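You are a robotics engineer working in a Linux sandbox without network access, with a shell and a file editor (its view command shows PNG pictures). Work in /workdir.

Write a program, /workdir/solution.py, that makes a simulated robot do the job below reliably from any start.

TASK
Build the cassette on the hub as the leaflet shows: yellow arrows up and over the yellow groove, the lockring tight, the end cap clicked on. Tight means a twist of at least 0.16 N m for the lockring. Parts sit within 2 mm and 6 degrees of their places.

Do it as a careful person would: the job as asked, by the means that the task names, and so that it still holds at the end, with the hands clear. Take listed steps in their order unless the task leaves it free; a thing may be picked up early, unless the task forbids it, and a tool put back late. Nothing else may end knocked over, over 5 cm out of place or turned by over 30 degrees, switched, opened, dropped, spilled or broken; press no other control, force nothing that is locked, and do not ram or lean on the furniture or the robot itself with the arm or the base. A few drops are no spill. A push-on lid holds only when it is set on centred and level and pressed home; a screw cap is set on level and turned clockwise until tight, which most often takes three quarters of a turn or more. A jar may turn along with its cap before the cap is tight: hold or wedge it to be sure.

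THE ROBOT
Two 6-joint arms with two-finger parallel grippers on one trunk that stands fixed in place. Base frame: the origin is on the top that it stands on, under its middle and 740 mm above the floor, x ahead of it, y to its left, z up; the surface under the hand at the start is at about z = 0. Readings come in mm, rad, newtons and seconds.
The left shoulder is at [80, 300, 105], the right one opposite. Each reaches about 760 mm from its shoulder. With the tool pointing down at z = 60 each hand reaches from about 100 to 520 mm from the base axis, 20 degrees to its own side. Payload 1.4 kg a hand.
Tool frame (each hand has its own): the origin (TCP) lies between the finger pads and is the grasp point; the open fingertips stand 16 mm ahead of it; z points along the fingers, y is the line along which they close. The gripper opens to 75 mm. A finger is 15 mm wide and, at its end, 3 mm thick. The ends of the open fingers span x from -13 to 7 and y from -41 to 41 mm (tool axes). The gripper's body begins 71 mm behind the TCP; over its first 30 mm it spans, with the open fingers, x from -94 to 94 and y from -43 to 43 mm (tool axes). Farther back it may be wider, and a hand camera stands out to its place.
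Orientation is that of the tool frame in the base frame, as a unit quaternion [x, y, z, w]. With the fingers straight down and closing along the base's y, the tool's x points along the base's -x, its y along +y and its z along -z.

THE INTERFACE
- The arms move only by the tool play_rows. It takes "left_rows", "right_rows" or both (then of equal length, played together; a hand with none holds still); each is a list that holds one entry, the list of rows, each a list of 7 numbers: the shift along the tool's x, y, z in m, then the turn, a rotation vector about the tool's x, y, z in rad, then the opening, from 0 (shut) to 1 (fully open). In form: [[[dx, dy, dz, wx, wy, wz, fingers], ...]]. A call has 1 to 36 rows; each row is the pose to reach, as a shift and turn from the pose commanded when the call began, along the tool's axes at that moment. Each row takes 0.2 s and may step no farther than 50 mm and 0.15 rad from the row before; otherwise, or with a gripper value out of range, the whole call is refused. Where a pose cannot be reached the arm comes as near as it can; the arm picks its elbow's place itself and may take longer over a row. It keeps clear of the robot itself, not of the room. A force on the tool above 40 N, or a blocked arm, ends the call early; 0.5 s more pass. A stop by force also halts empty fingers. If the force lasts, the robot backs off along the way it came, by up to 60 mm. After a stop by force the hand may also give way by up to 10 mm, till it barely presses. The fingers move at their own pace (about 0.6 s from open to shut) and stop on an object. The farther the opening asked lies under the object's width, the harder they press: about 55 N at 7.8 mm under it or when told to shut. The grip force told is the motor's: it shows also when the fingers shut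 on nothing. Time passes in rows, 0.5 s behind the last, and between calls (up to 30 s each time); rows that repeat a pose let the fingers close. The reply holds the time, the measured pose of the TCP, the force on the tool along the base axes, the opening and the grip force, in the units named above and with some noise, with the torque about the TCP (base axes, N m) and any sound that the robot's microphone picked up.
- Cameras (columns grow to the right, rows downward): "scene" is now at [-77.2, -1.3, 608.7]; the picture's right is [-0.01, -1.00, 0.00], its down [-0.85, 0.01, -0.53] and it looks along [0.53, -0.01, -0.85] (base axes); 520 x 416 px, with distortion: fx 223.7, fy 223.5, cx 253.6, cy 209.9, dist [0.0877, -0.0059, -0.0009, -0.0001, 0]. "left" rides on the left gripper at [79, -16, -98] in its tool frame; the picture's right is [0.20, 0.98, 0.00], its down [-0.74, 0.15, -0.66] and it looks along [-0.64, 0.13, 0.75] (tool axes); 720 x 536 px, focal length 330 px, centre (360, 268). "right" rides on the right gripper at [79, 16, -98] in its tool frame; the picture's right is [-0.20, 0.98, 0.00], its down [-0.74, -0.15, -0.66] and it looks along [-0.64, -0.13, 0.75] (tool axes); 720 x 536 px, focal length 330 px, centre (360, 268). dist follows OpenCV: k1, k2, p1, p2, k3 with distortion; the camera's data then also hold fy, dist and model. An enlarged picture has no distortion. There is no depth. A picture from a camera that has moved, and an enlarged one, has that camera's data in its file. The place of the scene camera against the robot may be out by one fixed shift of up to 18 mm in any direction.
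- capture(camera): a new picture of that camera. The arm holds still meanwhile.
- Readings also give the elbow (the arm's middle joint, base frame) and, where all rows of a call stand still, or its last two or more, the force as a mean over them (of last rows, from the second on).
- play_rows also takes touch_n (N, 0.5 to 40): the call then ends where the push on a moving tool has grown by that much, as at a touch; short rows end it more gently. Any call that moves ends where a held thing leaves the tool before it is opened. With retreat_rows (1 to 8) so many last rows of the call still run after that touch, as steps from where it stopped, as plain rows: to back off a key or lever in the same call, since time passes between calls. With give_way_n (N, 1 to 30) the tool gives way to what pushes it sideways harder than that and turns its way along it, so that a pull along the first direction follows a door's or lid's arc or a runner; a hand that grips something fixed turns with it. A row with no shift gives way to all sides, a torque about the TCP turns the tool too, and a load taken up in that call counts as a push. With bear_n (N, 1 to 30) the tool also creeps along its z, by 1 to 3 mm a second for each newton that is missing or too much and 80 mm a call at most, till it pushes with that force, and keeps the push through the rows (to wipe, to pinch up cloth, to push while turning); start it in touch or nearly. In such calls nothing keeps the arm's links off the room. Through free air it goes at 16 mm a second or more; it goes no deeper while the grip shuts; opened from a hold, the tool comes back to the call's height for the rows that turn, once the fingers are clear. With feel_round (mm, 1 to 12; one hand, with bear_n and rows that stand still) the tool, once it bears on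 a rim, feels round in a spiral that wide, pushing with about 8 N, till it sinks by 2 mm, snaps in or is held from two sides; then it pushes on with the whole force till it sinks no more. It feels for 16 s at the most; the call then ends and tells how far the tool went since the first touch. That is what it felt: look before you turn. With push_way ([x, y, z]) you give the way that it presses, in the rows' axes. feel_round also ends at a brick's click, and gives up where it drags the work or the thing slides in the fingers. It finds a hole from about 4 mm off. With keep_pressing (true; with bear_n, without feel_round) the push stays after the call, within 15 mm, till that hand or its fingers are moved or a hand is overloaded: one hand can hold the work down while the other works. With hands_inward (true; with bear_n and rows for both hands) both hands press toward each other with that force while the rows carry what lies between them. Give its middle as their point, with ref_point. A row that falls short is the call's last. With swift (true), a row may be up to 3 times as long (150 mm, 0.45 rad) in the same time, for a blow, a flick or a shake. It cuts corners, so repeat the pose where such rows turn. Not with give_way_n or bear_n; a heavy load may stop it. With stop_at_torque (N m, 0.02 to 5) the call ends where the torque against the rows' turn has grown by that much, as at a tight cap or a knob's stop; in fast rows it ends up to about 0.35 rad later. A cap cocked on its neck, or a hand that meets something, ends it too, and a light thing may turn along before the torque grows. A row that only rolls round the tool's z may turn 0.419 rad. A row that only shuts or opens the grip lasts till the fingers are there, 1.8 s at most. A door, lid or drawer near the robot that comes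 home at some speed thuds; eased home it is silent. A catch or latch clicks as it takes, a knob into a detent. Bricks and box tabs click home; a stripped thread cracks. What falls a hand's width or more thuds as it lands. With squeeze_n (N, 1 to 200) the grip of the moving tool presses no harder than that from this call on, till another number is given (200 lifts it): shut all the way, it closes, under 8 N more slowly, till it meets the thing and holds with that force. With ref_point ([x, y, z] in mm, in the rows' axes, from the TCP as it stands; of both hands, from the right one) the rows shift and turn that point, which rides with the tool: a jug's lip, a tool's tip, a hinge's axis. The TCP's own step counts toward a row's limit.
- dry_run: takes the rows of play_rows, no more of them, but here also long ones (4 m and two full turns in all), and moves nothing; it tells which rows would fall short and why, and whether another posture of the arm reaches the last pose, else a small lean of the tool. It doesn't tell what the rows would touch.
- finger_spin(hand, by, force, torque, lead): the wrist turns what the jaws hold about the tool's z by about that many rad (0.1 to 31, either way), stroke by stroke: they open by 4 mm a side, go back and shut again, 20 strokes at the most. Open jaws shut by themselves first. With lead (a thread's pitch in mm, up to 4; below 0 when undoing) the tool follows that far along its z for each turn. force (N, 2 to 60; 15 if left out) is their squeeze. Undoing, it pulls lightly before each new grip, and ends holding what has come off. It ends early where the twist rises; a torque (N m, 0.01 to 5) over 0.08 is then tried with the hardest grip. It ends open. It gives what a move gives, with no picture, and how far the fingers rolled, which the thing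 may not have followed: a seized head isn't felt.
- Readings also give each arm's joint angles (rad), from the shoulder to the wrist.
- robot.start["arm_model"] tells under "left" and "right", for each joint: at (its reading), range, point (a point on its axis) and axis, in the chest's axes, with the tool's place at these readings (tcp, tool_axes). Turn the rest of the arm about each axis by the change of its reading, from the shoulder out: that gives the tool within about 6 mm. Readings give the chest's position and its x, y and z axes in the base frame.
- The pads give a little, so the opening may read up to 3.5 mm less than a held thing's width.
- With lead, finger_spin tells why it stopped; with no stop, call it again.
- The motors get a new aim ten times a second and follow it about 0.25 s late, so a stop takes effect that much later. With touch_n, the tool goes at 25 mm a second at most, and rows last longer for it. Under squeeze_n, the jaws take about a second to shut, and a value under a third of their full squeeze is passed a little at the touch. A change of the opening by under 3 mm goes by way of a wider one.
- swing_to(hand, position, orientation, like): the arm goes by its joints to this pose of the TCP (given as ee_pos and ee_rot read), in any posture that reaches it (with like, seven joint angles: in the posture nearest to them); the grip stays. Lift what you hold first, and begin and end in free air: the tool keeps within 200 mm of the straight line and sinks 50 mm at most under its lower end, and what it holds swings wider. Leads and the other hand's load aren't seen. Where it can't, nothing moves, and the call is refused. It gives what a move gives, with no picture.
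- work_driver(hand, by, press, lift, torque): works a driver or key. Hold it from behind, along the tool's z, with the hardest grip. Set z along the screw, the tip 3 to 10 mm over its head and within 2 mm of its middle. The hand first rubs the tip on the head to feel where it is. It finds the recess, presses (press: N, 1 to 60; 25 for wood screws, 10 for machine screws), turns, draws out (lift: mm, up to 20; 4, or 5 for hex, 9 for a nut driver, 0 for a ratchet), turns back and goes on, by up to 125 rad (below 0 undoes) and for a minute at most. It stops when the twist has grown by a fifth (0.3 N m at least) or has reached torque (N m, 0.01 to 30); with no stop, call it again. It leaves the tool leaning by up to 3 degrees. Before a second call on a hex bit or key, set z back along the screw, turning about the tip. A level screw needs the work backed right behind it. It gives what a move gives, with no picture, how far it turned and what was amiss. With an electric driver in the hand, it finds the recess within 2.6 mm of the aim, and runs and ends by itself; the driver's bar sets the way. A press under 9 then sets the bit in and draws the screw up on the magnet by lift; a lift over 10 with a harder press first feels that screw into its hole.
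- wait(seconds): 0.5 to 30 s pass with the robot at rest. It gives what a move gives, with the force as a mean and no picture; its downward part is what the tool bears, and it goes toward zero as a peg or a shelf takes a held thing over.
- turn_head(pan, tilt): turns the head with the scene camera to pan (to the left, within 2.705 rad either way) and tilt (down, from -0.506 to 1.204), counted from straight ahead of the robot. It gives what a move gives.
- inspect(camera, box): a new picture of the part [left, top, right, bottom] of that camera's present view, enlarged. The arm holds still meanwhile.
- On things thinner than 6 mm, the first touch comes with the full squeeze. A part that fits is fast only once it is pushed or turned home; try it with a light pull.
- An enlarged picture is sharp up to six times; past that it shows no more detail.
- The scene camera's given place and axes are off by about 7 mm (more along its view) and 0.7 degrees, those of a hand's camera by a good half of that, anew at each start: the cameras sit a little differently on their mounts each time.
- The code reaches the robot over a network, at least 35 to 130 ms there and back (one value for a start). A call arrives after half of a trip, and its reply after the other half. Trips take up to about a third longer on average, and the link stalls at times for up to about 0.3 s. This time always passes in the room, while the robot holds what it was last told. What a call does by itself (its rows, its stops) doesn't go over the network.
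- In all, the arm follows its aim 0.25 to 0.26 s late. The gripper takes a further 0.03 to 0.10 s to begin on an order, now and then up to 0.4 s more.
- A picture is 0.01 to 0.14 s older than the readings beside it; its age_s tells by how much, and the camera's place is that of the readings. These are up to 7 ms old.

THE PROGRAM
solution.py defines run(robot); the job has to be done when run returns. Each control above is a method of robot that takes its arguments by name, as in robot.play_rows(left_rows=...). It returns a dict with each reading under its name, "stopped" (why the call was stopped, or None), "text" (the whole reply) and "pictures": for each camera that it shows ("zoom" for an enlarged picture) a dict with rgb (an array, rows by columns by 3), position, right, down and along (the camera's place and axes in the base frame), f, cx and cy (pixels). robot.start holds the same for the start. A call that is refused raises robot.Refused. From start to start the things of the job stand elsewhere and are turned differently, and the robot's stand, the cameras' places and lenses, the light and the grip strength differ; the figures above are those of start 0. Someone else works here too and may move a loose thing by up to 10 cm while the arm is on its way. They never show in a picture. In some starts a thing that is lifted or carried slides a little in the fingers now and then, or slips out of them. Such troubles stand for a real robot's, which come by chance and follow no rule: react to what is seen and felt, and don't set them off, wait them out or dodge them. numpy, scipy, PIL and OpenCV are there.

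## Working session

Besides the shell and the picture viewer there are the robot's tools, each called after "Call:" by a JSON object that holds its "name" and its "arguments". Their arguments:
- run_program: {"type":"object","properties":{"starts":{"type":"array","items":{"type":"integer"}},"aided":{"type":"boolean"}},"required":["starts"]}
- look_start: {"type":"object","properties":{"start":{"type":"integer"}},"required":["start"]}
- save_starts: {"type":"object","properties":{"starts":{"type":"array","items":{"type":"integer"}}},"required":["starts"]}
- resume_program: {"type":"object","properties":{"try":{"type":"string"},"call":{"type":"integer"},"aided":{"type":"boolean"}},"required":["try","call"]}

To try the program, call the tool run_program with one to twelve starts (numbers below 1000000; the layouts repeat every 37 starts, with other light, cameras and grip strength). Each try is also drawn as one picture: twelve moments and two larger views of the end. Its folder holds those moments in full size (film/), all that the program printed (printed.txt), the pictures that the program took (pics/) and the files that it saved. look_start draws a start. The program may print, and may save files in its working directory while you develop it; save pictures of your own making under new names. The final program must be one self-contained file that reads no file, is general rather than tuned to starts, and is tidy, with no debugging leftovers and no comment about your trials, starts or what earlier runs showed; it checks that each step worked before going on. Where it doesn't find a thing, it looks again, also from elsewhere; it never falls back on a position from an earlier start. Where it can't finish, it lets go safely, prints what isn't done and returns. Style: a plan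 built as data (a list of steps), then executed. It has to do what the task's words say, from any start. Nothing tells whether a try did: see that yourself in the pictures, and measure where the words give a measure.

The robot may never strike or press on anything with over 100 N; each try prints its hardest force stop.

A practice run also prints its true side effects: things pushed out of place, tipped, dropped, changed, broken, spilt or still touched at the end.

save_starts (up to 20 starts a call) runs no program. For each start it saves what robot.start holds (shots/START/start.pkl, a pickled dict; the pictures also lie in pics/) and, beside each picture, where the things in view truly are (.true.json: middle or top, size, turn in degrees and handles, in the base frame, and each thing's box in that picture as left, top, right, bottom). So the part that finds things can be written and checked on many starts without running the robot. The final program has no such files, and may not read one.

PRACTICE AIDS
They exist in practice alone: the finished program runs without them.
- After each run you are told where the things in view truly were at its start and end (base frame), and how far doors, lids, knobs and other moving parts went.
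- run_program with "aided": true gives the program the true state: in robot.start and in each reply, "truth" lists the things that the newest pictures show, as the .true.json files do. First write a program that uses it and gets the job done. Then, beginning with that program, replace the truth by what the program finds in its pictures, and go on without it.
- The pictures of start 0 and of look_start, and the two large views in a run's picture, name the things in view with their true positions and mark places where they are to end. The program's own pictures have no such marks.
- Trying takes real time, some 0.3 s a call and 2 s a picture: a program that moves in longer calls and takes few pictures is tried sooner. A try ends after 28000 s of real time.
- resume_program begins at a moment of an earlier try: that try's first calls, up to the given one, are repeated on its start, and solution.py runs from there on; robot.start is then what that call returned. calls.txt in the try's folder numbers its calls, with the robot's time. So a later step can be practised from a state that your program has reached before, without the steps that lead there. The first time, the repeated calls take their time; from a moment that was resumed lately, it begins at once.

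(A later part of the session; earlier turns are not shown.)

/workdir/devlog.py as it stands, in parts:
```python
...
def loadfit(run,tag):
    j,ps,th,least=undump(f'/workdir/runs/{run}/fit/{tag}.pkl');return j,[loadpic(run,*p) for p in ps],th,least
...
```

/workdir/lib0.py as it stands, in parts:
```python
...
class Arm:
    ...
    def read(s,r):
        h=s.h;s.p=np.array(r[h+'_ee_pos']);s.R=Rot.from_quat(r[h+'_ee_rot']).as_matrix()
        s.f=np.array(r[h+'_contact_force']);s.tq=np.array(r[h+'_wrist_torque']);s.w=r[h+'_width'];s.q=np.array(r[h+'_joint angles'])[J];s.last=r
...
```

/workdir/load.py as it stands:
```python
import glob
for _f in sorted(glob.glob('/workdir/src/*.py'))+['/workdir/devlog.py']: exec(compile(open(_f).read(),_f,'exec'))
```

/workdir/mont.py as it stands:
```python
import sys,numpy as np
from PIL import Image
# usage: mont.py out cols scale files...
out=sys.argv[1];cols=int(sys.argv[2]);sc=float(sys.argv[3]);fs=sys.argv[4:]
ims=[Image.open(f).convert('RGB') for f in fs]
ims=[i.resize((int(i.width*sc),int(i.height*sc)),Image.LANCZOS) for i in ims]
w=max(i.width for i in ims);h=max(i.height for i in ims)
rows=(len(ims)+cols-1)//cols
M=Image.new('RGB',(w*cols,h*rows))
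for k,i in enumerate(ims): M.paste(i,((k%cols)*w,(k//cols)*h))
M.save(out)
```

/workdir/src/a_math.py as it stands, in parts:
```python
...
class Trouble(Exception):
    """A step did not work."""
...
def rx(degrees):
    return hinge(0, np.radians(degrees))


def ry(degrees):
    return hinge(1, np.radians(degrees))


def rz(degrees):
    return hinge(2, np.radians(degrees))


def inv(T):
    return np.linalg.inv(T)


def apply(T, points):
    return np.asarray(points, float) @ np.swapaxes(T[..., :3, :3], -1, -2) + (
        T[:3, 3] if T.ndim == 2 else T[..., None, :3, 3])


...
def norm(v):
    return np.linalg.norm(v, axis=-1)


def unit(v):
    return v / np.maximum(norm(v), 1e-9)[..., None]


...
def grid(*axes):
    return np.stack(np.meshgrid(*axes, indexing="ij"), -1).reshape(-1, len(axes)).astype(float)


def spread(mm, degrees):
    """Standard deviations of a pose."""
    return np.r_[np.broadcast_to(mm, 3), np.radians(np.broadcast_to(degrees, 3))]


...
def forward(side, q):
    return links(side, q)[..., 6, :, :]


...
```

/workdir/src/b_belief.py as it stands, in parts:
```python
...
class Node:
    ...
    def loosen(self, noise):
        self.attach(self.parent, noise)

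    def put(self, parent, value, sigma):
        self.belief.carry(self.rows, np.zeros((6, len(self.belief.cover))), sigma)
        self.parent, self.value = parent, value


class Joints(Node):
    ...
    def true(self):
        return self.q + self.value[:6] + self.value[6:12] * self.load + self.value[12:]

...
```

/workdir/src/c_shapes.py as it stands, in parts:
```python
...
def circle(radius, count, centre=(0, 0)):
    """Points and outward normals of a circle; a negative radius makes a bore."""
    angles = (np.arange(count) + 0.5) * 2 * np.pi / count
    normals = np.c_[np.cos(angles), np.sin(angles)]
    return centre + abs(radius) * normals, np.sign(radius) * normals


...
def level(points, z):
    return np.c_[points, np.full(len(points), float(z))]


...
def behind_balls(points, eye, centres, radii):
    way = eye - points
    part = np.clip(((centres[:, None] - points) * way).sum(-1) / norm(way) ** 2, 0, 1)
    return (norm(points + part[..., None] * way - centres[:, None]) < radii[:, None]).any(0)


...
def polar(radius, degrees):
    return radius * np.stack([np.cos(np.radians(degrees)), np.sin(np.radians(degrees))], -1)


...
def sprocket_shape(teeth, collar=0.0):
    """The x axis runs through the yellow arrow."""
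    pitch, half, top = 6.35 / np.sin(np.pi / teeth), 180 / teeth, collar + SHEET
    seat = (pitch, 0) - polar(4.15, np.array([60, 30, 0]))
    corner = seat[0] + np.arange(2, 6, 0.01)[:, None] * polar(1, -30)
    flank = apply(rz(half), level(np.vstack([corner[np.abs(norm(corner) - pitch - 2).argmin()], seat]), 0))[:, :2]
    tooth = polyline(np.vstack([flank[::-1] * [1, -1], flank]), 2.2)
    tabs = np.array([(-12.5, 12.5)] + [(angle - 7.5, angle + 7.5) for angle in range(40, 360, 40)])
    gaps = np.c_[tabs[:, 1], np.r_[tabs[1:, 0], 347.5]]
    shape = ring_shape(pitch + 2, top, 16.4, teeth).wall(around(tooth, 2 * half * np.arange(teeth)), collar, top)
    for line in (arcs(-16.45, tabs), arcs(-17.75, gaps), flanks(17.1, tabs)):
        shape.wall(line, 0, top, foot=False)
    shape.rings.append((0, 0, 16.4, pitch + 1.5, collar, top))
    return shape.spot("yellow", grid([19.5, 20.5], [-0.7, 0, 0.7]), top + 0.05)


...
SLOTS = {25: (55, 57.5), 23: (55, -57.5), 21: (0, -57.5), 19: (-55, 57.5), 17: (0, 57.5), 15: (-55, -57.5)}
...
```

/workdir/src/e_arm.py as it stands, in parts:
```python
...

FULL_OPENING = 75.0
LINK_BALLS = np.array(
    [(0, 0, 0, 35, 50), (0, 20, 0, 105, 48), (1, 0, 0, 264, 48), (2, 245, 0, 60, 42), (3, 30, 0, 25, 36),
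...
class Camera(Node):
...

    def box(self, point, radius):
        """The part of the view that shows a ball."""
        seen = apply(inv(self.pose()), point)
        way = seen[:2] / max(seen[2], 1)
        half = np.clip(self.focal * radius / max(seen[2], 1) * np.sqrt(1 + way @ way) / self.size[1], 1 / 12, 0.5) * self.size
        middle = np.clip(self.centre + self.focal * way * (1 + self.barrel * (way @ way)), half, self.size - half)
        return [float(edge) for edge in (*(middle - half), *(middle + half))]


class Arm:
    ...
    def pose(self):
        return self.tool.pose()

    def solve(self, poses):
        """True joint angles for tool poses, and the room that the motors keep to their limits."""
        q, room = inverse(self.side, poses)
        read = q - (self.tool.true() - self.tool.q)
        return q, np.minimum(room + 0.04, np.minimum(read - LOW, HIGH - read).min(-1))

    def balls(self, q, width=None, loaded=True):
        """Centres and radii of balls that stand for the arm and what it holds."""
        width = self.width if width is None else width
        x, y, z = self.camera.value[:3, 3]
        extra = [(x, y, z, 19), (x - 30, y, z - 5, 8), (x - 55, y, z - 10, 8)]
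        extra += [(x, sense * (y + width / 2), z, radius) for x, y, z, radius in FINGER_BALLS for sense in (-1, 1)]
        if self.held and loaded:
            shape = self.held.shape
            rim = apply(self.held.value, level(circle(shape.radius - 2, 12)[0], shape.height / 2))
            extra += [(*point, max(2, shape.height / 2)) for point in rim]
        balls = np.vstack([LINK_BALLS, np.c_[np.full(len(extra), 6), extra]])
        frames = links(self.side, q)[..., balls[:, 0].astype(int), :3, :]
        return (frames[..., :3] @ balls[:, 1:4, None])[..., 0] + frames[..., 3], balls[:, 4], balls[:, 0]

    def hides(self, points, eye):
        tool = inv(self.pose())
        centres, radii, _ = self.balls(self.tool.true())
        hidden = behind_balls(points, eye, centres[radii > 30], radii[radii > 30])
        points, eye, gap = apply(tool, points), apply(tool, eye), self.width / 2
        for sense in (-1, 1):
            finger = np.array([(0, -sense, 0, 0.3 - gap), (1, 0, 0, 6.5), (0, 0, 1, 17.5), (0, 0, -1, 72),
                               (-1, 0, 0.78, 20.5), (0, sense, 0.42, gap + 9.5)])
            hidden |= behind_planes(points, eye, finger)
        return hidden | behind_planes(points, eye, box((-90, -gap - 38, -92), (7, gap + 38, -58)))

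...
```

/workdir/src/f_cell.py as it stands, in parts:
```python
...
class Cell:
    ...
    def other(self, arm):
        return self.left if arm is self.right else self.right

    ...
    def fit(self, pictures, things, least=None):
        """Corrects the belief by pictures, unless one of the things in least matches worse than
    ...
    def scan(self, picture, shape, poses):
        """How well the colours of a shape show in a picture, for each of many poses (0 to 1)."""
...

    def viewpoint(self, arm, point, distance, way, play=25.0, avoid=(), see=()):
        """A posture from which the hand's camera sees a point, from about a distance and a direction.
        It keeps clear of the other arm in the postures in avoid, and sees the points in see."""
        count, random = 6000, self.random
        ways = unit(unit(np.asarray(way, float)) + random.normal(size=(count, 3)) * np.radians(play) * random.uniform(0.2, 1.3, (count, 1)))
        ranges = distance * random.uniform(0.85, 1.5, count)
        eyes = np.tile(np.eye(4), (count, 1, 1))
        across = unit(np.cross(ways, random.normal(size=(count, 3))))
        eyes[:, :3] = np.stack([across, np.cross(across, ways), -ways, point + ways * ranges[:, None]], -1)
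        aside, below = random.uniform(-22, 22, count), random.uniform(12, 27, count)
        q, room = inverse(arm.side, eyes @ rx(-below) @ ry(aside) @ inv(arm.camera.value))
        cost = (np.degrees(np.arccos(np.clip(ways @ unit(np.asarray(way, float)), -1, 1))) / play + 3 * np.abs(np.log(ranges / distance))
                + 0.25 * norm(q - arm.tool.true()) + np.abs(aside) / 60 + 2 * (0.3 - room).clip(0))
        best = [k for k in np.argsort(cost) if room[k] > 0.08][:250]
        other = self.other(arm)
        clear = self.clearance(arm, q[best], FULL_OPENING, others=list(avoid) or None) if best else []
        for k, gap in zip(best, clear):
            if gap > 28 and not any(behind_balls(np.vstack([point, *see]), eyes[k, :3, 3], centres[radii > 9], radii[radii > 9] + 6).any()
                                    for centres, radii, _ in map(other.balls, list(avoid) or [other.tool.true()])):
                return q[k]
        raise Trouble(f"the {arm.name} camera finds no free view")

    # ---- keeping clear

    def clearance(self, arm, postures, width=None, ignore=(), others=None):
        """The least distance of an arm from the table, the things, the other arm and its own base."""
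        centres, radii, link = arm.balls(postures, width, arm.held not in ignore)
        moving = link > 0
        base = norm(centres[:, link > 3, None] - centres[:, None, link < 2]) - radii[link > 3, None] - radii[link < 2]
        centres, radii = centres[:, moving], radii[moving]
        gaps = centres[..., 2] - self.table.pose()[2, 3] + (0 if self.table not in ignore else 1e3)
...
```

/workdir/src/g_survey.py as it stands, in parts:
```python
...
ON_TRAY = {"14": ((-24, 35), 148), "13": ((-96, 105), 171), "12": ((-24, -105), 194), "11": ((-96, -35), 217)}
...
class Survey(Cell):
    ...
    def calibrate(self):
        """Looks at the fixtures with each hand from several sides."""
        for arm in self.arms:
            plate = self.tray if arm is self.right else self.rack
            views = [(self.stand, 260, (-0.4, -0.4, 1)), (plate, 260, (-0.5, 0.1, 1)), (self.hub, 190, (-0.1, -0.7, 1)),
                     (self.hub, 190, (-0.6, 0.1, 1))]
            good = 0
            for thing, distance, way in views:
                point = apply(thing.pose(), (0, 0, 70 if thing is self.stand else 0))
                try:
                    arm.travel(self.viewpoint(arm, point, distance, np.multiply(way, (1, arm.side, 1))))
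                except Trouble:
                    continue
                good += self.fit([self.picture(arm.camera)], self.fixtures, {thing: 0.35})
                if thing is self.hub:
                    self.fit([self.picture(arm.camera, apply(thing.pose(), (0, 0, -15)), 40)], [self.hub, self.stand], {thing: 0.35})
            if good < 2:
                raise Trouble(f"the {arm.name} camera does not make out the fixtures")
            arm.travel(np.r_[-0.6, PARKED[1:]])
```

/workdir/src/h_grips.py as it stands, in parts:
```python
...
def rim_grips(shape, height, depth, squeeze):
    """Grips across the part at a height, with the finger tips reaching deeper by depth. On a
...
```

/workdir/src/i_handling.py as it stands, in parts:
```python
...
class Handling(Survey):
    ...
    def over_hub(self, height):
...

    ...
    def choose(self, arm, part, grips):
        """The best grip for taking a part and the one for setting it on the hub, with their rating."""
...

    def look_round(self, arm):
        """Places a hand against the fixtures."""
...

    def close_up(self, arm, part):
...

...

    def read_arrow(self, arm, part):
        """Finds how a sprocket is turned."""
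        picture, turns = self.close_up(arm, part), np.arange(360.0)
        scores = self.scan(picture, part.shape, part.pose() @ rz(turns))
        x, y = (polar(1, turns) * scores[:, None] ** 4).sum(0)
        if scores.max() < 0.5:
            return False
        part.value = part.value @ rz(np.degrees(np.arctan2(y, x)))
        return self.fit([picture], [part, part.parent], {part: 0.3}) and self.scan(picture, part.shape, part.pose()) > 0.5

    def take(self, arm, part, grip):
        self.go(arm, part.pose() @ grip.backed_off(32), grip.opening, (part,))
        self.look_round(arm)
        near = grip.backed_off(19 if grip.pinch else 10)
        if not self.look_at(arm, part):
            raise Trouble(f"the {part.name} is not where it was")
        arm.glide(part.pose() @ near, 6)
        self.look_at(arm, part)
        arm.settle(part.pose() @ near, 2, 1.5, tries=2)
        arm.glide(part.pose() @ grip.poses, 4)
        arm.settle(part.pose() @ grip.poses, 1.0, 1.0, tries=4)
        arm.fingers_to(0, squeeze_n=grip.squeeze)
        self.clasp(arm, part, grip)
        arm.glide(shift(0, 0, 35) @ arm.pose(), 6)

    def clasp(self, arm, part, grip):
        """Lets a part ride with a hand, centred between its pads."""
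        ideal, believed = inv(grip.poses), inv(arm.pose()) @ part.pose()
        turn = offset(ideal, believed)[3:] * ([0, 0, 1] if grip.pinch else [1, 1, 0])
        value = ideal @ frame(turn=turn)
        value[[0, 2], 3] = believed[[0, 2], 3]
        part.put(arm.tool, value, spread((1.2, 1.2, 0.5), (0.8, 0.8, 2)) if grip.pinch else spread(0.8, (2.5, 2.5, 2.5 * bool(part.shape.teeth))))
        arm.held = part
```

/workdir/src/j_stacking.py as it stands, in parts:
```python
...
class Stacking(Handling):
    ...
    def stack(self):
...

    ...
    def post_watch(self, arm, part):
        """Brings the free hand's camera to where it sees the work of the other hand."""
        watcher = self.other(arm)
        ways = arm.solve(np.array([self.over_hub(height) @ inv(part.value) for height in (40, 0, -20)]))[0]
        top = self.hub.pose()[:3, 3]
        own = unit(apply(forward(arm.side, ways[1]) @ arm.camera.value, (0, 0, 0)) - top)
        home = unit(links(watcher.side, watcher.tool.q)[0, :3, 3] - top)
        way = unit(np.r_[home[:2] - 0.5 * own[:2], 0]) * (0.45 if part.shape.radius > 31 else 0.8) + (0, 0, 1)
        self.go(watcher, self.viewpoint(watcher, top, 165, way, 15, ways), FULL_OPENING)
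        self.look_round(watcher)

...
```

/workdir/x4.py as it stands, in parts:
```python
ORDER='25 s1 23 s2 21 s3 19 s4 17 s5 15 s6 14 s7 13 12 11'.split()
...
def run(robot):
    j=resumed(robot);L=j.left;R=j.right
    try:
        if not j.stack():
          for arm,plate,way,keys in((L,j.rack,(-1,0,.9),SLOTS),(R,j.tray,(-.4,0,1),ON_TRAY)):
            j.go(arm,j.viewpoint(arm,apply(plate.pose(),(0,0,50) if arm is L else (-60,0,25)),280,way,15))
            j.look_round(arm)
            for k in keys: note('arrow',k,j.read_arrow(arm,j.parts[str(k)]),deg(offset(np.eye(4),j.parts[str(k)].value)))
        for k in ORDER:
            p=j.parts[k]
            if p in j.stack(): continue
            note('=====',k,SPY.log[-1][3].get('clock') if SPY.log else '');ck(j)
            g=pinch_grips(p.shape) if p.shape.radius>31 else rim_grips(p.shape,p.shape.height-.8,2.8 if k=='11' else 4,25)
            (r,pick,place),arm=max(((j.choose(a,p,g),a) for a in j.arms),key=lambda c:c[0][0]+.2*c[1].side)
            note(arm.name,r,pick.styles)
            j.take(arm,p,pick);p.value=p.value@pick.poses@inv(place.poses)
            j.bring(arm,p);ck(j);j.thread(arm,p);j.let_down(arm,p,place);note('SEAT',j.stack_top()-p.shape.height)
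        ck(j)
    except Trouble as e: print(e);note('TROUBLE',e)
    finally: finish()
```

```bash
cd /workdir/runs/017_start0 && grep -v '   play' dev.txt | cut -c1-220; cd /workdir; python mont.py pics/m.png 2 0.65 $(ls runs/017_start0/fit/*.jpg | tail -9)
```

```text
39 fit ['leftx1.0'] OK hub q0.58 d2.7/0.3 freehub q0.66 d2.2/0.3 rack q0.44 d2.0/0.3 t0.6
40 fit ['leftx4.3'] OK 25-tooth  q0.59 d2.9/3.3 t0.2
40 arrow 25 True [ 57.14  58.95  60.21   0.18 -91.3    0.48]
41 fit ['leftx4.0'] OK 23-tooth  q0.39 d2.9/4.4 t0.2
41 arrow 23 False [  57.69  -55.93   56.86  103.43  -38.56 -104.39]
42 arrow 21 False [  0.8  -57.5   52.81  -0.   -90.    -0.  ]
43 arrow 19 False [-54.2   57.5   48.78  -0.   -90.    -0.  ]
44 fit ['leftx5.1'] OK 17-tooth  q0.53 d2.0/1.4 t0.2
44 arrow 17 True [  2.17  58.46  44.8   -0.56 -90.06   1.09]
45 arrow 15 False [-54.2  -57.5   40.74  -0.   -90.    -0.  ]
47 fit ['rightx1.0'] OK tray q0.77 d4.1/0.5 t0.3
48 fit ['rightx5.0'] OK 14-tooth  q0.60 d0.5/0.1 tray q0.72 d0.4/0.0 t0.2
48 arrow 14 True [-24.26  34.93  24.03  -0.05  -0.02 147.99]
49 arrow 13 False [-96. 105.  24.   0.   0. 171.]
50 arrow 12 False [ -24. -105.   24.   -0.   -0. -166.]
51 fit ['rightx4.9'] OK 11-tooth  q0.60 d0.4/0.4 tray q0.60 d0.3/0.1 t0.3
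51 arrow 11 True [ -96.04  -35.07   24.04   -0.01   -0.02 -142.96]
51 ===== 25 None
51 CHECKPOINT
51 left 1.7986650858553774 900.0
53 fit ['leftx1.0'] OK rack q0.76 d5.4/1.0 t0.3
54 fit ['leftx2.3'] OK 25-tooth  q0.48 d0.8/0.5 rack q0.73 d0.2/0.1 t0.3
56 fit ['leftx2.2'] OK 25-tooth  q0.49 d0.3/0.1 rack q0.71 d0.5/0.1 t0.2
66 fit ['rightx1.0'] OK hub q0.67 d2.3/0.3 freehub q0.70 d1.8/0.3 tray q0.79 d1.4/0.3 rack q0.36 d3.3/0.3 t0.3
69 fit ['leftx1.0'] OK hub q0.38 d6.6/1.8 freehub q0.57 d4.0/1.8 rack q0.46 d7.3/1.8 t0.4
71 fit ['rightx3.1', 'leftx3.1'] OK 25-tooth  q0.55 d1.0/0.5 freehub q0.52 d0.1/0.0 t0.4
71 WATCH 25-tooth sprocket [-1.77 -2.07 20.12 -2.47 -0.46  0.69] -> [-2.79 -2.01 20.04 -2.76 -0.18  0.43] sd [0.11 0.1  0.09 0.13 0.12 0.33] dG [-0.93  0.12 -0.01 -0.35  0.25 -0.16]
73 CHECKPOINT
75 fit ['rightx3.3', 'leftx3.1'] OK 25-tooth  q0.62 d0.1/0.1 freehub q0.49 d0.1/0.0 t0.5
75 WATCH 25-tooth sprocket [-1.21  1.1   5.   -0.11 -0.01 -0.06] -> [-1.3   1.12  5.1  -0.26  0.07 -0.06] sd [0.09 0.08 0.1  0.13 0.11 0.33] dG [-0.    0.01 -0.   -0.08  0.06  0.03]
79 fit ['rightx3.3', 'leftx3.1'] OK 25-tooth  q0.62 d0.3/0.1 freehub q0.51 d0.0/0.0 t0.2
79 WATCH 25-tooth sprocket [-0.19  0.42  3.99 -0.01  0.08 -0.06] -> [-0.36  0.52  3.81 -0.12  0.08 -0.11] sd [0.08 0.08 0.09 0.12 0.11 0.33] dG [-0.12 -0.02 -0.02 -0.04 -0.    0.02]
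82 fit ['rightx3.4', 'leftx3.1'] OK 25-tooth  q0.63 d0.3/0.1 freehub q0.47 d0.0/0.0 t0.4
82 WATCH 25-tooth sprocket [-0.22  0.33 -0.79  1.21  0.45 -0.15] -> [-0.14  0.1  -0.52  1.09  0.46 -0.12] sd [0.08 0.08 0.09 0.13 0.11 0.33] dG [ 0.18  0.08  0.04 -0.08 -0.01  0.02]
85 fit ['rightx3.4', 'leftx3.1'] OK 25-tooth  q0.63 d0.4/0.2 freehub q0.53 d0.1/0.0 t0.4
85 WATCH 25-tooth sprocket [ 0.51 -0.03 -7.93 -0.88 -0.41 -0.1 ] -> [ 0.31 -0.1  -8.37 -1.1  -0.39 -0.04] sd [0.09 0.09 0.1  0.13 0.11 0.33] dG [ 0.06 -0.07  0.06 -0.04  0.02  0.07]
90 fit ['rightx3.7', 'leftx3.5'] OK 25-tooth  q0.60 d0.5/0.1 freehub q0.47 d0.1/0.1 t0.5
90 WATCH 25-tooth sprocket [  0.   -0.  -36.2   0.    0.   -0. ] -> [  0.39   0.03 -36.26  -0.15   0.05  -0.06] sd [0.09 0.08 0.13 0.13 0.11 0.32] dG [ 0.39  0.03 -0.06 -0.15  0.05 -0.06]
90 SEAT -36.2
90 ===== s1 None
90 CHECKPOINT
90 right 2.38 27.0
92 fit ['rightx1.0'] OK hub q0.47 d4.1/0.8 tray q0.59 d3.5/0.8 rack q0.41 d6.3/0.8 t0.4
93 fit ['rightx3.9'] OK spacer 1 q0.62 d0.4/0.0 tray q0.42 d0.2/0.0 t0.2
95 fit ['rightx3.8'] OK spacer 1 q0.56 d1.0/0.2 tray q0.43 d1.3/0.2 t0.2
99 TROUBLE the left camera finds no free view
```

View /workdir/pics/m.png

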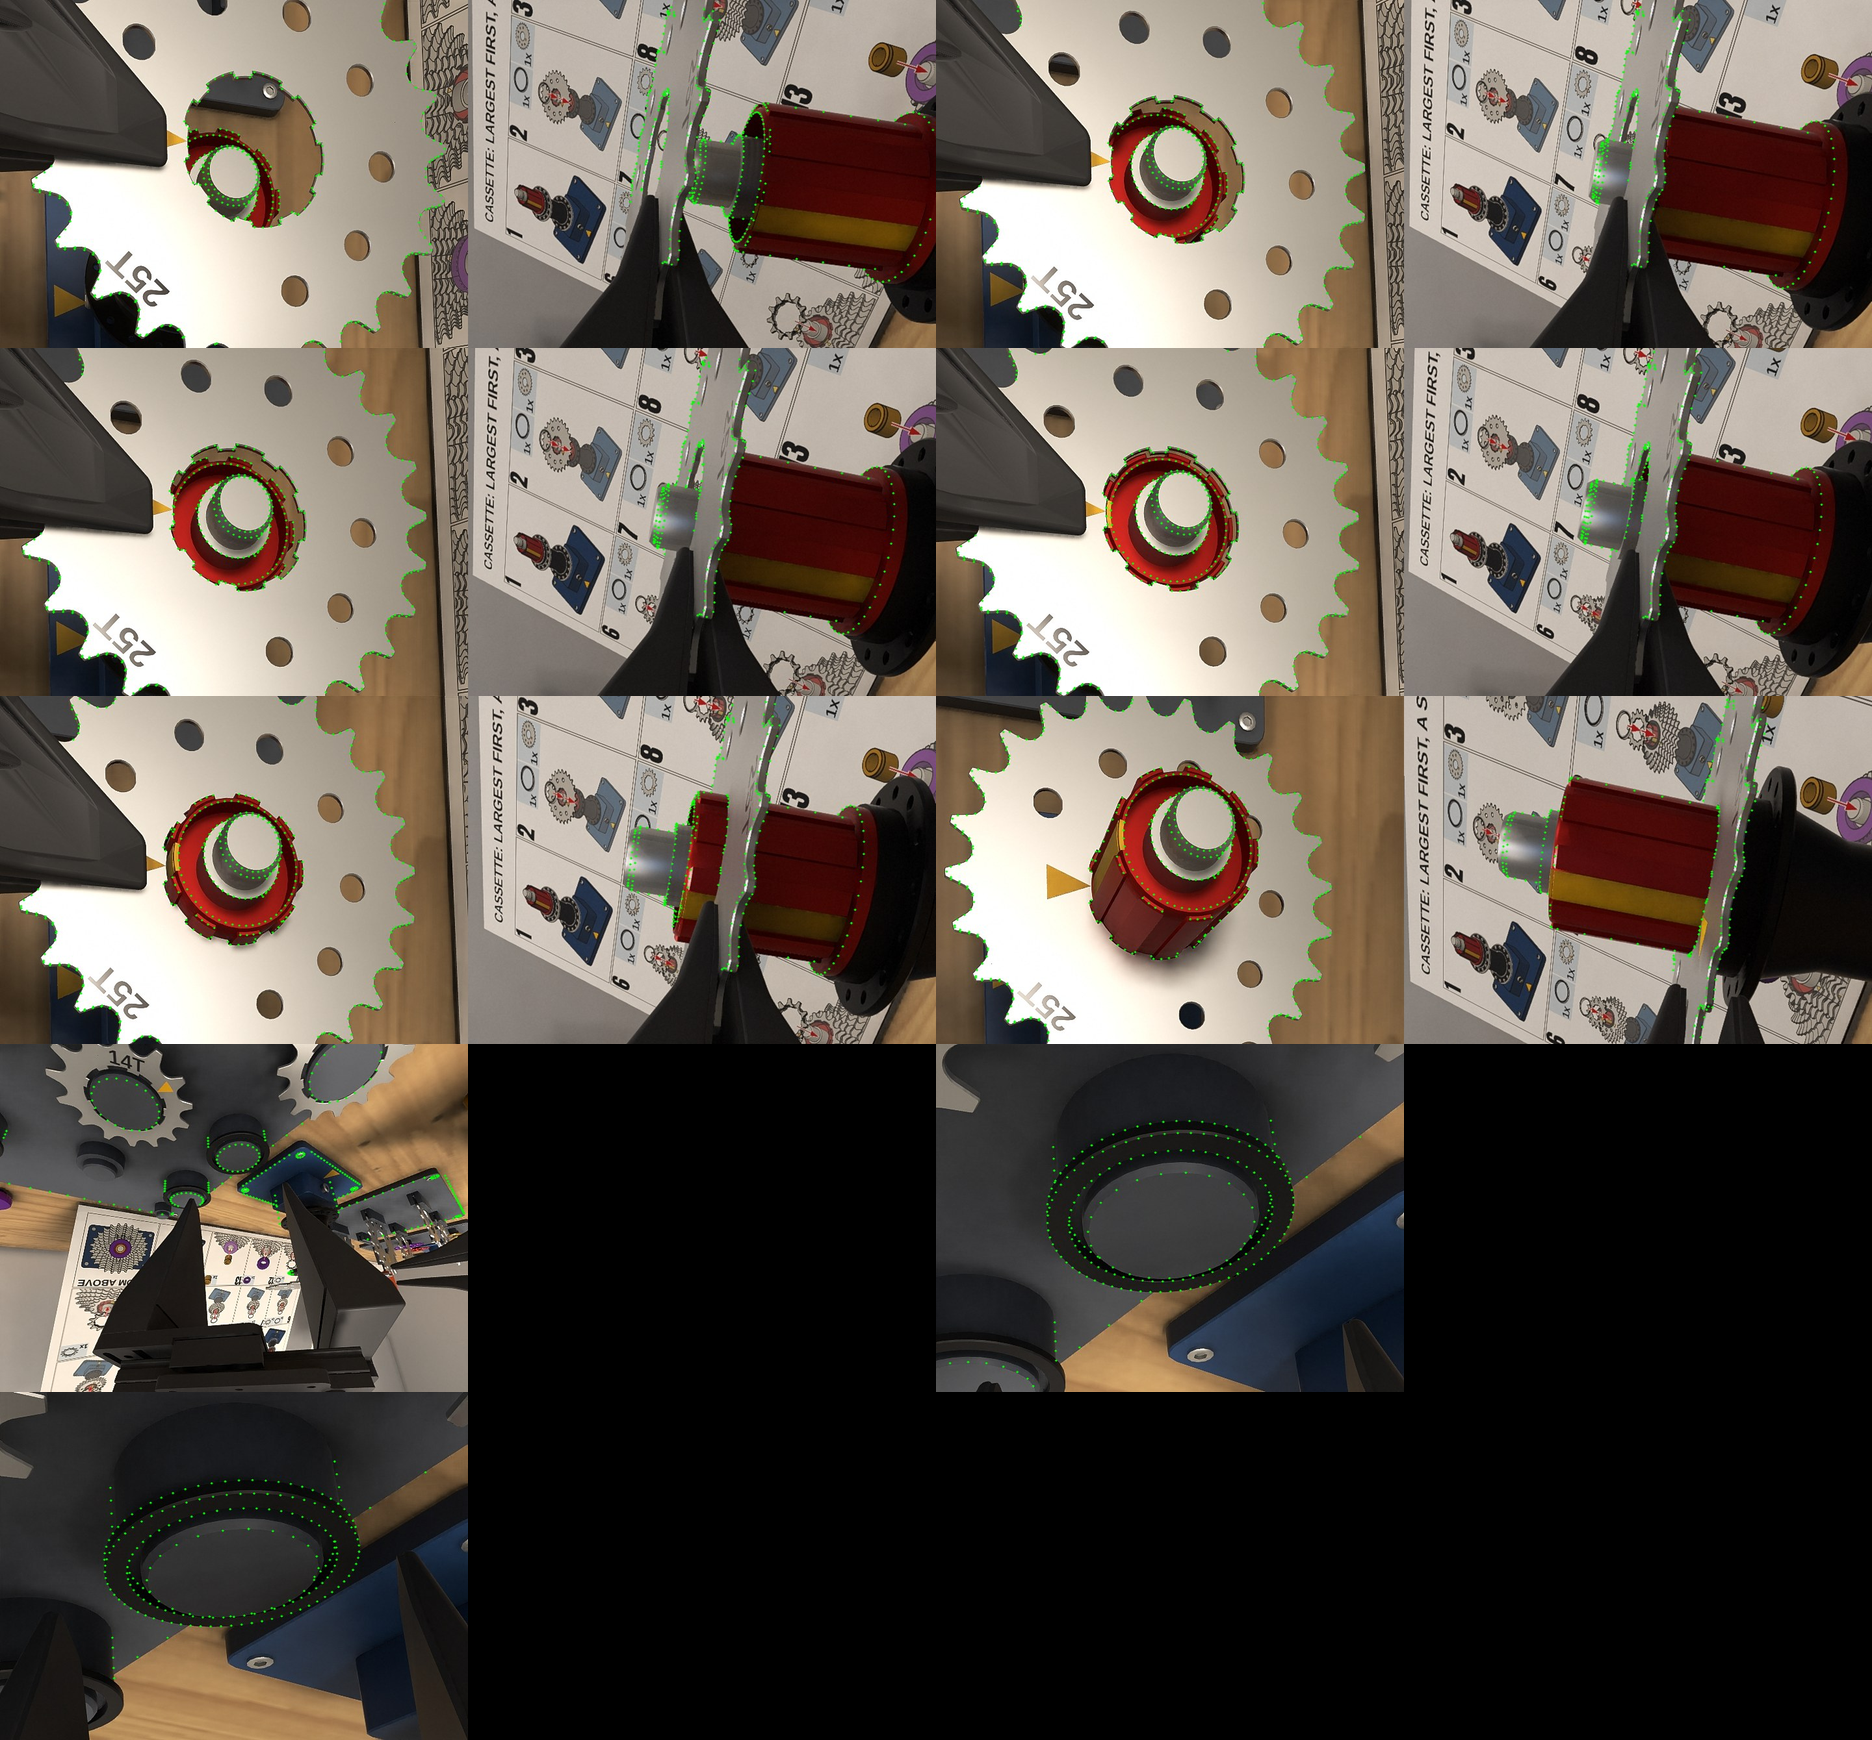

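```bash
cd /workdir; python mont.py pics/m2.png 3 0.75 runs/017_start0/fit/{0039,0041}.jpg runs/017_start0/raw/{0042,0043,0045,0049}.png; grep '   play' runs/017_start0/dev.txt | cut -c1-150 | tail -32
```

```text
38    play l 14 lag [ 0.07  0.25 -0.11  0.12 -0.15 -0.14] F [0.  0.1 2. ] w 75.0 g 0.1 
46    play r 13 lag [ 0.15 -0.13  0.27  0.11 -0.38  0.2 ] F [-0.4 -2.7  1. ] w 75.0 g 0.1 
52    play l 20 lag [-0.16  0.4  -0.53  0.46  0.22 -0.76] F [-1.8  1.4  1.6] w 22.1 g 0.0 
55    play l 3 lag [-0.36  0.62 -0.37  0.17  0.03 -0.56] F [ 4.9 -1.1  2.3] w 22.1 g 0.0 
57    play l 1 lag [-0.23  0.23 -0.16 -0.17 -0.04 -0.26] F [-2.1  0.  -0.4] w 22.1 g 0.1 
58    play l 5 lag [-0.29 -0.09  0.29 -0.32 -0.19 -0.2 ] F [ 2.  -0.6  3.1] w 22.1 g 0.1 
59    play l 1 lag [-0.21 -0.25  0.37 -0.26 -0.29 -0.05] F [ 0.4 -0.8  0. ] w 22.1 g 0.1 
60    play l 1 lag [-0.1  -0.52  0.55 -0.36 -0.08  0.14] F [ 0.8 -0.2  0. ] w 22.1 g 0.0 
61    play l 1 lag [-0.04 -0.49  0.09  0.03 -0.08 -0.22] F [ 1.8 -1.2 -1.3] w 22.1 g 0.1 
62    play l 1 lag [ 0.01 -0.33 -0.25  0.22  0.01  0.06] F [-0.9  0.2 -2.2] w 22.1 g 0.1 
63    play l 2 lag [-0.03 -0.42 -0.14  0.31  0.06  0.02] F [ 1.8  0.1 -0.6] w 1.1 g 54.9 {'squeeze_n': 200}
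64    play l 6 lag [ 0.08 -0.3  -0.58  0.41  0.08  0.06] F [-1.1  0.  -1.3] w 1.1 g 54.8 
65    play r 9 lag [ 0.23  0.16 -0.41 -0.06  0.08  0.18] F [ 1.3 -0.6 -0.9] w 75.0 g 0.0 
68    play l 45 lag [-0.24 -0.09 -0.26 -0.52 -0.61 -0.  ] F [-0.1  1.5  1.8] w 1.1 g 55.2 
72    play l 1 lag [-0.04  0.43 -0.25 -1.58 -0.31  0.04] F [0.3 0.3 1. ] w 1.1 g 54.7 
73    play l 4 lag [ 0.13  0.37  0.08 -1.85 -0.08  0.14] F [ 0.2 -0.6  0.5] w 1.1 g 55.4 
76    play l 1 lag [ 0.21  0.4   0.15 -1.78  0.04  0.46] F [-0.2 -0.1 -0.5] w 1.1 g 55.0 
77    play l 1 lag [ 0.19  0.32  0.13 -1.52  0.06  0.54] F [ 0.3  0.1 -0.2] w 1.1 g 54.8 
80    play l 5 lag [0.27 0.04 0.05 0.31 0.29 0.77] F [-0.1  0.2  0.9] w 1.1 g 55.3 
83    play l 14 lag [ 0.22 -0.44 -0.13 -0.36  0.35  0.39] F [ 0.8 -0.8 -1.8] w 1.1 g 55.1 
86    play l 10 lag [ 0.06 -0.09  0.15 -0.97 -0.02  0.3 ] F [-0.7 -0.8  0.6] w 1.1 g 54.7 
87    play l 2 lag [ 0.06 -0.23  0.11  0.22 -0.03  0.45] F [-0.2  1.1  0.8] w 8.2 g 0.0 
88    play l 7 lag [ 0.07 -0.05 -0.14 -0.19  0.34 -0.08] F [ 1.1 -2.3 -3.5] w 8.2 g 0.0 
91    play r 25 lag [ 0.12  0.32 -0.1   0.07  0.3   0.17] F [ 1.  -0.3  1.7] w 55.0 g 0.1 
94    play r 4 lag [ 0.36  0.23 -0.02 -0.13  0.23  0.37] F [-0.6  0.9  2.4] w 55.0 g 0.1 
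96    play r 3 lag [ 0.27  0.05  0.4  -0.34  0.27  0.52] F [-0.3 -1.1  1. ] w 55.0 g 0.1 
97    play r 1 lag [ 0.36  0.08  0.22 -0.19  0.21  0.63] F [3.2 1.2 2. ] w 55.0 g 0.1 
98    play r 2 lag [ 0.24 -0.02 -0.1   0.16  0.07  0.13] F [ 0.7 -0.2  0.3] w 41.5 g 21.3 {'squeeze_n': 25}
99    play r 6 lag [ 0.   -0.   -0.57  0.3   0.2  -0.07] F [ 0.5 -0.2 -1.1] w 41.5 g 21.3 
```

```bash
cd /workdir && python - <<'E'
s=open('src/f_cell.py').read()
a=s.index('    def viewpoint');b=s.index('    # ---- keeping clear')
s=s[:a]+'''    def viewpoint(self, arm, point, distance, way, play=20.0, avoid=(), see=()):
        """A posture from which the hand's camera sees a point past the shut fingers, from about a
        distance and a direction. It keeps clear of the other arm in the postures in avoid, and the
        points in see are not hidden by that arm either."""
        count, random, way = 12000, self.random, unit(np.asarray(way, float))
        ways = unit(way + random.normal(size=(count, 3)) * np.radians(play) * random.uniform(0.2, 2.2, (count, 1)))
        ranges = distance * random.uniform(0.85, 1.6, count)
        eyes = np.tile(np.eye(4), (count, 1, 1))
        across = unit(np.cross(ways, random.normal(size=(count, 3))))
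        eyes[:, :3] = np.stack([across, np.cross(across, ways), -ways, point + ways * ranges[:, None]], -1)
        aside, below = random.uniform(-25, 25, count), random.uniform(17, 28, count)
        q, room = arm.solve(eyes @ rx(-below) @ ry(aside) @ inv(arm.camera.value))
        cost = (np.degrees(np.arccos(np.clip(ways @ way, -1, 1))) / play + 3 * np.abs(np.log(ranges / distance))
                + 0.25 * norm(q - arm.tool.true()) + np.abs(aside) / 60 + 2 * (0.3 - room).clip(0))
        order = [k for k in np.argsort(cost) if room[k] > 0.08][:1500]
        others = list(avoid) or [self.other(arm).tool.true()]
        screens = [self.other(arm).balls(posture, loaded=False) for posture in others]
        for first in range(0, len(order), 100):
            some = order[first:first + 100]
            for k, gap in zip(some, self.clearance(arm, q[some], SLIT, others=others)):
                if gap > 28 and not any(behind_balls(np.vstack([point, *see]), eyes[k, :3, 3], centres[radii > 9], radii[radii > 9] + 4).any()
                                        for centres, radii, _ in screens):
                    return q[k]
        raise Trouble(f"the {arm.name} camera finds no free view")

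'''+s[b:]
open('src/f_cell.py','w').write(s)
s=open('src/e_arm.py').read()
s=s.replace("FULL_OPENING = 75.0\n","FULL_OPENING, SLIT = 75.0, 8.0\n")
open('src/e_arm.py','w').write(s)
s=open('src/g_survey.py').read()
s=s.replace("np.multiply(way, (1, arm.side, 1))))","np.multiply(way, (1, arm.side, 1))), SLIT)")
open('src/g_survey.py','w').write(s)
s=open('src/j_stacking.py').read()
s=s.replace("way, 15, ways), FULL_OPENING)","way, 15, ways), SLIT)")
open('src/j_stacking.py','w').write(s)
E
cat > t.py <<'E'
exec(open('load.py').read())
class Job(Stacking): pass
j,ps,th,_=loadfit('017_start0','0095');L=j.left;R=j.right;p=j.parts['s1']
g=rim_grips(p.shape,1.5,4,25);r,pick,place=j.choose(R,p,g);p.put(R.tool,inv(place.poses),spread(1,1));R.held=p;R.width=42
print(j.over_hub(0)@place.poses)
def go(arm,q,*a): print(np.degrees(q),(forward(arm.side,q)@arm.camera.value)[:3,3]-j.hub.pose()[:3,3])
j.go=go;j.look_round=lambda a:0
for _ in range(3): t=time.time();j.post_watch(R,p);print(time.time()-t)
E
python t.py
```

```text
[[ -0.84  -0.33   0.43 343.39]
 [ -0.29   0.94   0.15 -33.68]
 [ -0.45   0.    -0.89 154.25]
 [  0.     0.     0.     1.  ]]
[ 17.46  23.98 114.15 -27.35  20.83  94.86] [ -4.17 131.98  91.08]
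0.387678861618042
[ 20.62  12.11 110.14  11.48  39.19  55.87] [-51.36 113.16  79.81]
0.3681175708770752Traceback (most recent call last):
  File "/workdir/t.py", line 8, in <module>
    for _ in range(3): t=time.time();j.post_watch(R,p);print(time.time()-t)
                                     ~~~~~~~~~~~~^^^^^
  File "/workdir/src/j_stacking.py", line 27, in post_watch
    self.go(watcher, self.viewpoint(watcher, top, 165, way, 15, ways), SLIT)
                     ~~~~~~~~~~~~~~^^^^^^^^^^^^^^^^^^^^^^^^^^^^^^^^^^
  File "/workdir/src/f_cell.py", line 95, in viewpoint
    raise Trouble(f"the {arm.name} camera finds no free view")
Trouble: the left camera finds no free view
```

View /workdir/pics/m2.png

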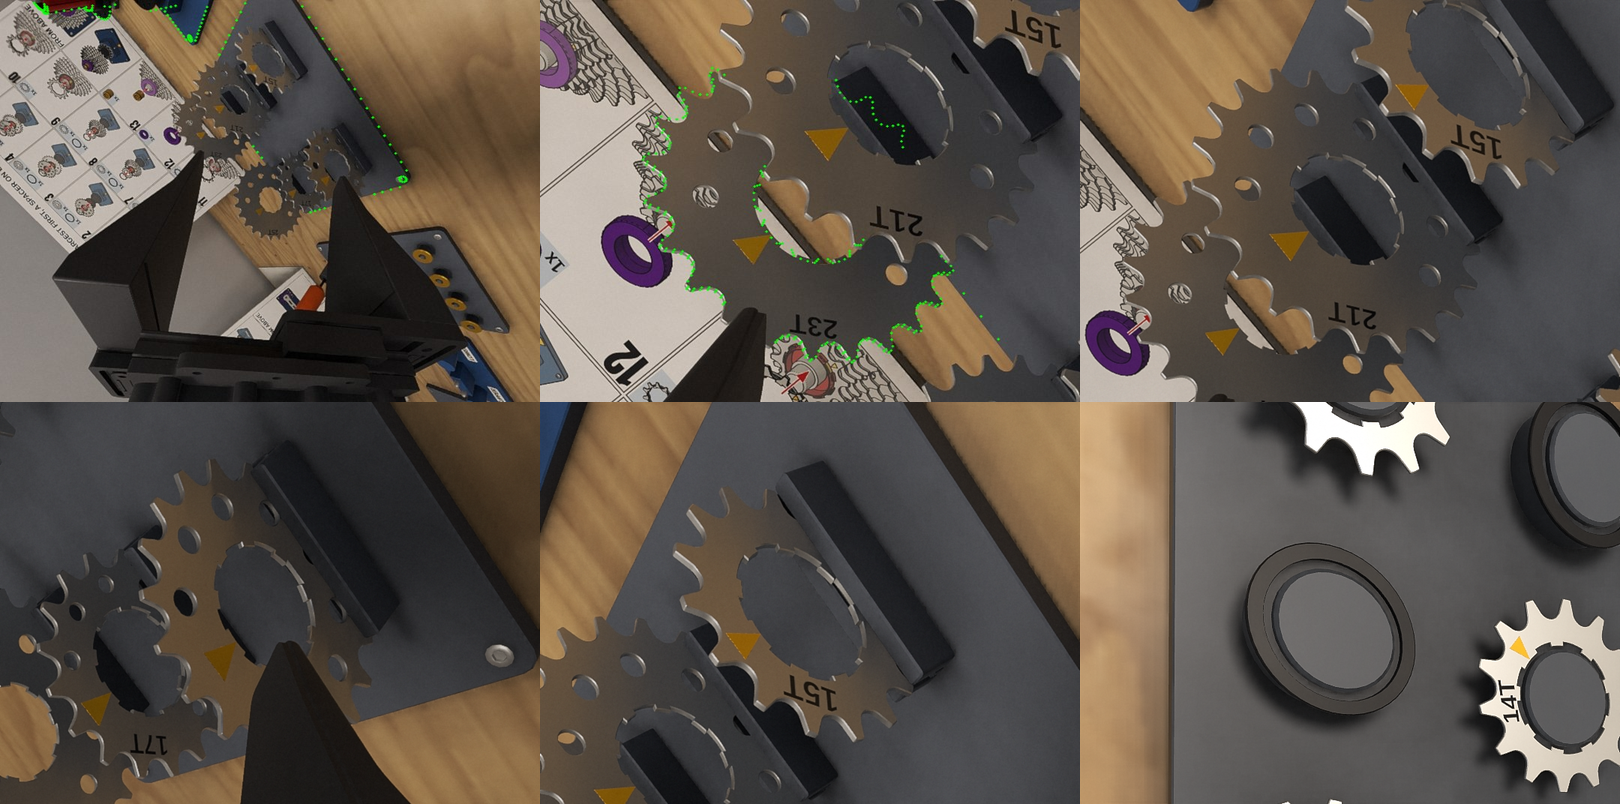

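```bash
cd /workdir && python - <<'E'
s=open('src/f_cell.py').read()
a=s.index('    def viewpoint');b=s.index('    # ---- keeping clear')
s=s[:a]+'''    def viewpoint(self, arm, point, distance, way, play=20.0, avoid=(), radius=20.0):
        """A posture from which the hand's camera sees a point and a radius around it past the shut
        fingers, from about a distance and a direction. The other arm may be in the postures in avoid."""
        count, random, way, other = 16000, self.random, unit(np.asarray(way, float)), self.other(arm)
        ways = unit(way + random.normal(size=(count, 3)) * random.uniform(0.05, 0.9, (count, 1)))
        ranges = distance * random.uniform(0.85, 1.6, count)
        eyes = np.tile(np.eye(4), (count, 1, 1))
        across = unit(np.cross(ways, random.normal(size=(count, 3))))
        eyes[:, :3] = np.stack([across, np.cross(across, ways), -ways, point + ways * ranges[:, None]], -1)
        aside, below = random.uniform(-25, 25, count), random.uniform(17, 28, count)
        q, room = arm.solve(eyes @ rx(-below) @ ry(aside) @ inv(arm.camera.value))
        cost = (np.degrees(np.arccos(np.clip(ways @ way, -1, 1))) / play + 3 * np.abs(np.log(ranges / distance))
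                + 0.25 * norm(q - arm.tool.true()) + np.abs(aside) / 60 + 2 * (0.3 - room).clip(0))
        others, able = list(avoid) or [other.tool.true()], np.flatnonzero((room > 0.08) & (ways[:, 2] > 0.25))
        hidden = np.mean([other.hides(eyes[able, :3, 3], spot, posture) for posture in others
                          for spot in point + level(circle(radius, 6)[0], 0)], 0)
        order = able[np.argsort(cost[able] + 8 * hidden)][:1500]
        for first in range(0, len(order), 100):
            some = q[order[first:first + 100]]
            clear = self.clearance(arm, some, SLIT, others=others) > 26
            if clear.any():
                return some[clear.argmax()]
        raise Trouble(f"the {arm.name} camera finds no free view")

'''+s[b:]
open('src/f_cell.py','w').write(s)
s=open('src/e_arm.py').read()
s=s.replace('''    def hides(self, points, eye):
        tool = inv(self.pose())
        centres, radii, _ = self.balls(self.tool.true())
        hidden = behind_balls(points, eye, centres[radii > 30], radii[radii > 30])
''','''    def hides(self, points, eye, q=None):
        """Which points the arm hides from an eye."""
        q = self.tool.true() if q is None else q
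        tool, (centres, radii, _) = inv(forward(self.side, q)), self.balls(q)
        bulky = (radii > 30) | (radii == 18.5) & (norm(centres - eye) > 5)
        hidden = behind_balls(points, eye, centres[bulky], radii[bulky])
''').replace("extra = [(x, y, z, 19),","extra = [(x, y, z, CAMERA_BALL),").replace("radii == 18.5","radii == CAMERA_BALL").replace("FULL_OPENING, SLIT = 75.0, 8.0","FULL_OPENING, SLIT, CAMERA_BALL = 75.0, 8.0, 18.5")
open('src/e_arm.py','w').write(s)
s=open('src/i_handling.py').read()
a=s.index('    def read_arrow');b=s.index('    def take')
s=s[:a]+'''    def read_arrow(self, arm, part):
        """Finds a sprocket and its arrow."""
        picture, turns = self.close_up(arm, part), np.arange(360.0)
        for _ in range(3):
            fitted = self.fit([picture], [part, part.parent], {part: 0.36})
            scores = self.scan(picture, part.shape, part.pose() @ rz(turns))
            if scores.max() < 0.4:
                return False
            x, y = (polar(1, turns) * scores[:, None] ** 4).sum(0)
            turn = np.degrees(np.arctan2(y, x))
            if fitted and abs(turn) < 5:
                return True
            part.value = part.value @ rz(turn)
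            part.loosen(spread(0.3, (0, 0, 3)))
        return False

    def study(self, parts):
        """Looks at the faces of some sprockets, from as few places as will do."""
        left = list(parts)
        for attempt in range(2 * len(left) + 1):
            if not left:
                return
            middle = np.mean([part.pose()[:3, 3] for part in (left if attempt == 0 else left[:1])], 0)
            arm = min(self.arms, key=lambda arm: norm(middle[:2] - (60, -300 * arm.side)))
            way = left[0].pose()[:3, 2] + (-0.3, 0, 0.9) + self.random.normal(size=3) * 0.1 * min(attempt, 3)
            self.go(arm, self.viewpoint(arm, middle, 270 if attempt == 0 else 200, way), SLIT)
            self.look_round(arm)
            left = [part for part in left if not (arm.camera.shows(part.pose()[:3, 3]) and self.read_arrow(arm, part))]
        if left:
            raise Trouble(f"the arrow of the {left[0].name} is not in sight")

'''+s[b:]
open('src/i_handling.py','w').write(s)
s=open('src/e_arm.py').read()
s=s.replace('''    def box(self, point, radius):''','''    def shows(self, point):
        seen = apply(inv(self.pose()), point)
        return seen[2] > 40 and (np.abs(seen[:2]) / seen[2] * self.focal < self.size / 2 - 25).all()

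    def box(self, point, radius):''')
open('src/e_arm.py','w').write(s)
s=open('src/c_shapes.py').read()
s=s.replace('grid([19.5, 20.5], [-0.7, 0, 0.7])','grid([19.8, 20.5] if teeth < 14 else [21, 22.5], [-0.6, 0, 0.6])')
open('src/c_shapes.py','w').write(s)
s=open('x4.py').read()
a=s.index("          for arm,plate");b=s.index("        for k in ORDER")
s=s[:a]+"          for keys in(SLOTS,ON_TRAY): j.study([j.parts[str(k)] for k in keys])\n"+s[b:]
open('x4.py','w').write(s)
E
python t.py; python build.py devlog.py x4.py
```

```text
[[ -0.84  -0.33   0.43 343.39]
 [ -0.29   0.94   0.15 -33.68]
 [ -0.45   0.    -0.89 154.25]
 [  0.     0.     0.     1.  ]]
[19.25 45.57 59.17 76.95 32.83 49.19] [ 44.77  96.93 120.95]
0.2831239700317383
[15.26 26.44 93.19 43.05 31.2  84.04] [ 49.66 114.38 127.27]
0.300983190536499
[ 21.31  34.83  68.54  73.61  47.96 100.45] [ 93.91  41.56 137.64]
0.26442766189575195
```

Call:
{"name": "resume_program", "arguments": {"try": "014_start0", "call": 37}}

```text
start 0: the program ran to its end; ended at 683 s after 523 calls; force stops 0; side effects: cst is still touched; cs spacer is still touched; picture: runs/018_start0/film.png
truly, at the start (base frame, mm): twenty-five tooth sprocket middle [387.0, 243.0, 61.0], turned 90.0 degrees; cassette spacer middle [256.0, -210.0, 25.0], turned -90.0 degrees; twenty-three tooth sprocket middle [388.0, 128.0, 57.0], turned 90.0 degrees; cassette spacer middle [256.0, -350.0, 25.0], turned -90.0 degrees; twenty-one tooth sprocket middle [333.0, 128.0, 53.0], turned 90.0 degrees; cassette spacer middle [328.0, -140.0, 25.0], turned -90.0 degrees; nineteen tooth sprocket middle [278.0, 243.0, 49.0], turned 90.0 degrees; cassette spacer middle [328.0, -280.0, 25.0], turned -90.0 degrees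; seventeen tooth sprocket middle [333.0, 243.0, 44.0], turned 90.0 degrees; cassette spacer middle [400.0, -140.0, 25.0], turned -90.0 degrees; fifteen tooth sprocket middle [278.0, 128.0, 40.0], turned 90.0 degrees; cassette spacer middle [400.0, -280.0, 25.0], turned -90.0 degrees; fourteen tooth sprocket middle [328.0, -210.0, 25.0], turned -122.0 degrees; cassette spacer middle [400.0, -350.0, 25.0], turned -90.0 degrees; thirteen tooth sprocket middle [256.0, -140.0, 25.0], turned -99.0 degrees; twelve tooth sprocket middle [328.0, -350.0, 26.0], turned -76.0 degrees
truly, at the end (base frame, mm): twenty-five tooth sprocket middle [348.0, -30.0, 107.0], turned -90.0 degrees; twenty-three tooth sprocket middle [348.0, -30.0, 111.0], turned -90.0 degrees; cassette spacer middle [256.0, -350.0, 25.0], turned -90.0 degrees; twenty-one tooth sprocket middle [348.0, -30.0, 115.0], turned -90.0 degrees; cassette spacer middle [348.0, -30.0, 109.0], turned -120.0 degrees; nineteen tooth sprocket middle [348.0, -30.0, 119.0], turned -90.0 degrees; cassette spacer middle [348.0, -30.0, 121.0], turned -110.0 degrees; seventeen tooth sprocket middle [348.0, -30.0, 140.0], turned -129.0 degrees; cassette spacer middle [348.0, -30.0, 113.0], turned -140.0 degrees; fifteen tooth sprocket middle [278.0, 128.0, 40.0], turned 90.0 degrees; cassette spacer middle [349.0, -30.0, 147.0], turned -100.0 degrees; fourteen tooth sprocket middle [328.0, -210.0, 25.0], turned -122.0 degrees; cassette spacer middle [400.0, -350.0, 25.0], turned -90.0 degrees; thirteen tooth sprocket middle [256.0, -140.0, 25.0], turned -99.0 degrees; twelve tooth sprocket middle [328.0, -350.0, 26.0], turned -76.0 degrees; eleven tooth sprocket middle [256.0, -280.0, 26.0], turned -53.0 degrees
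the spacer 5 does not go on the splines
```

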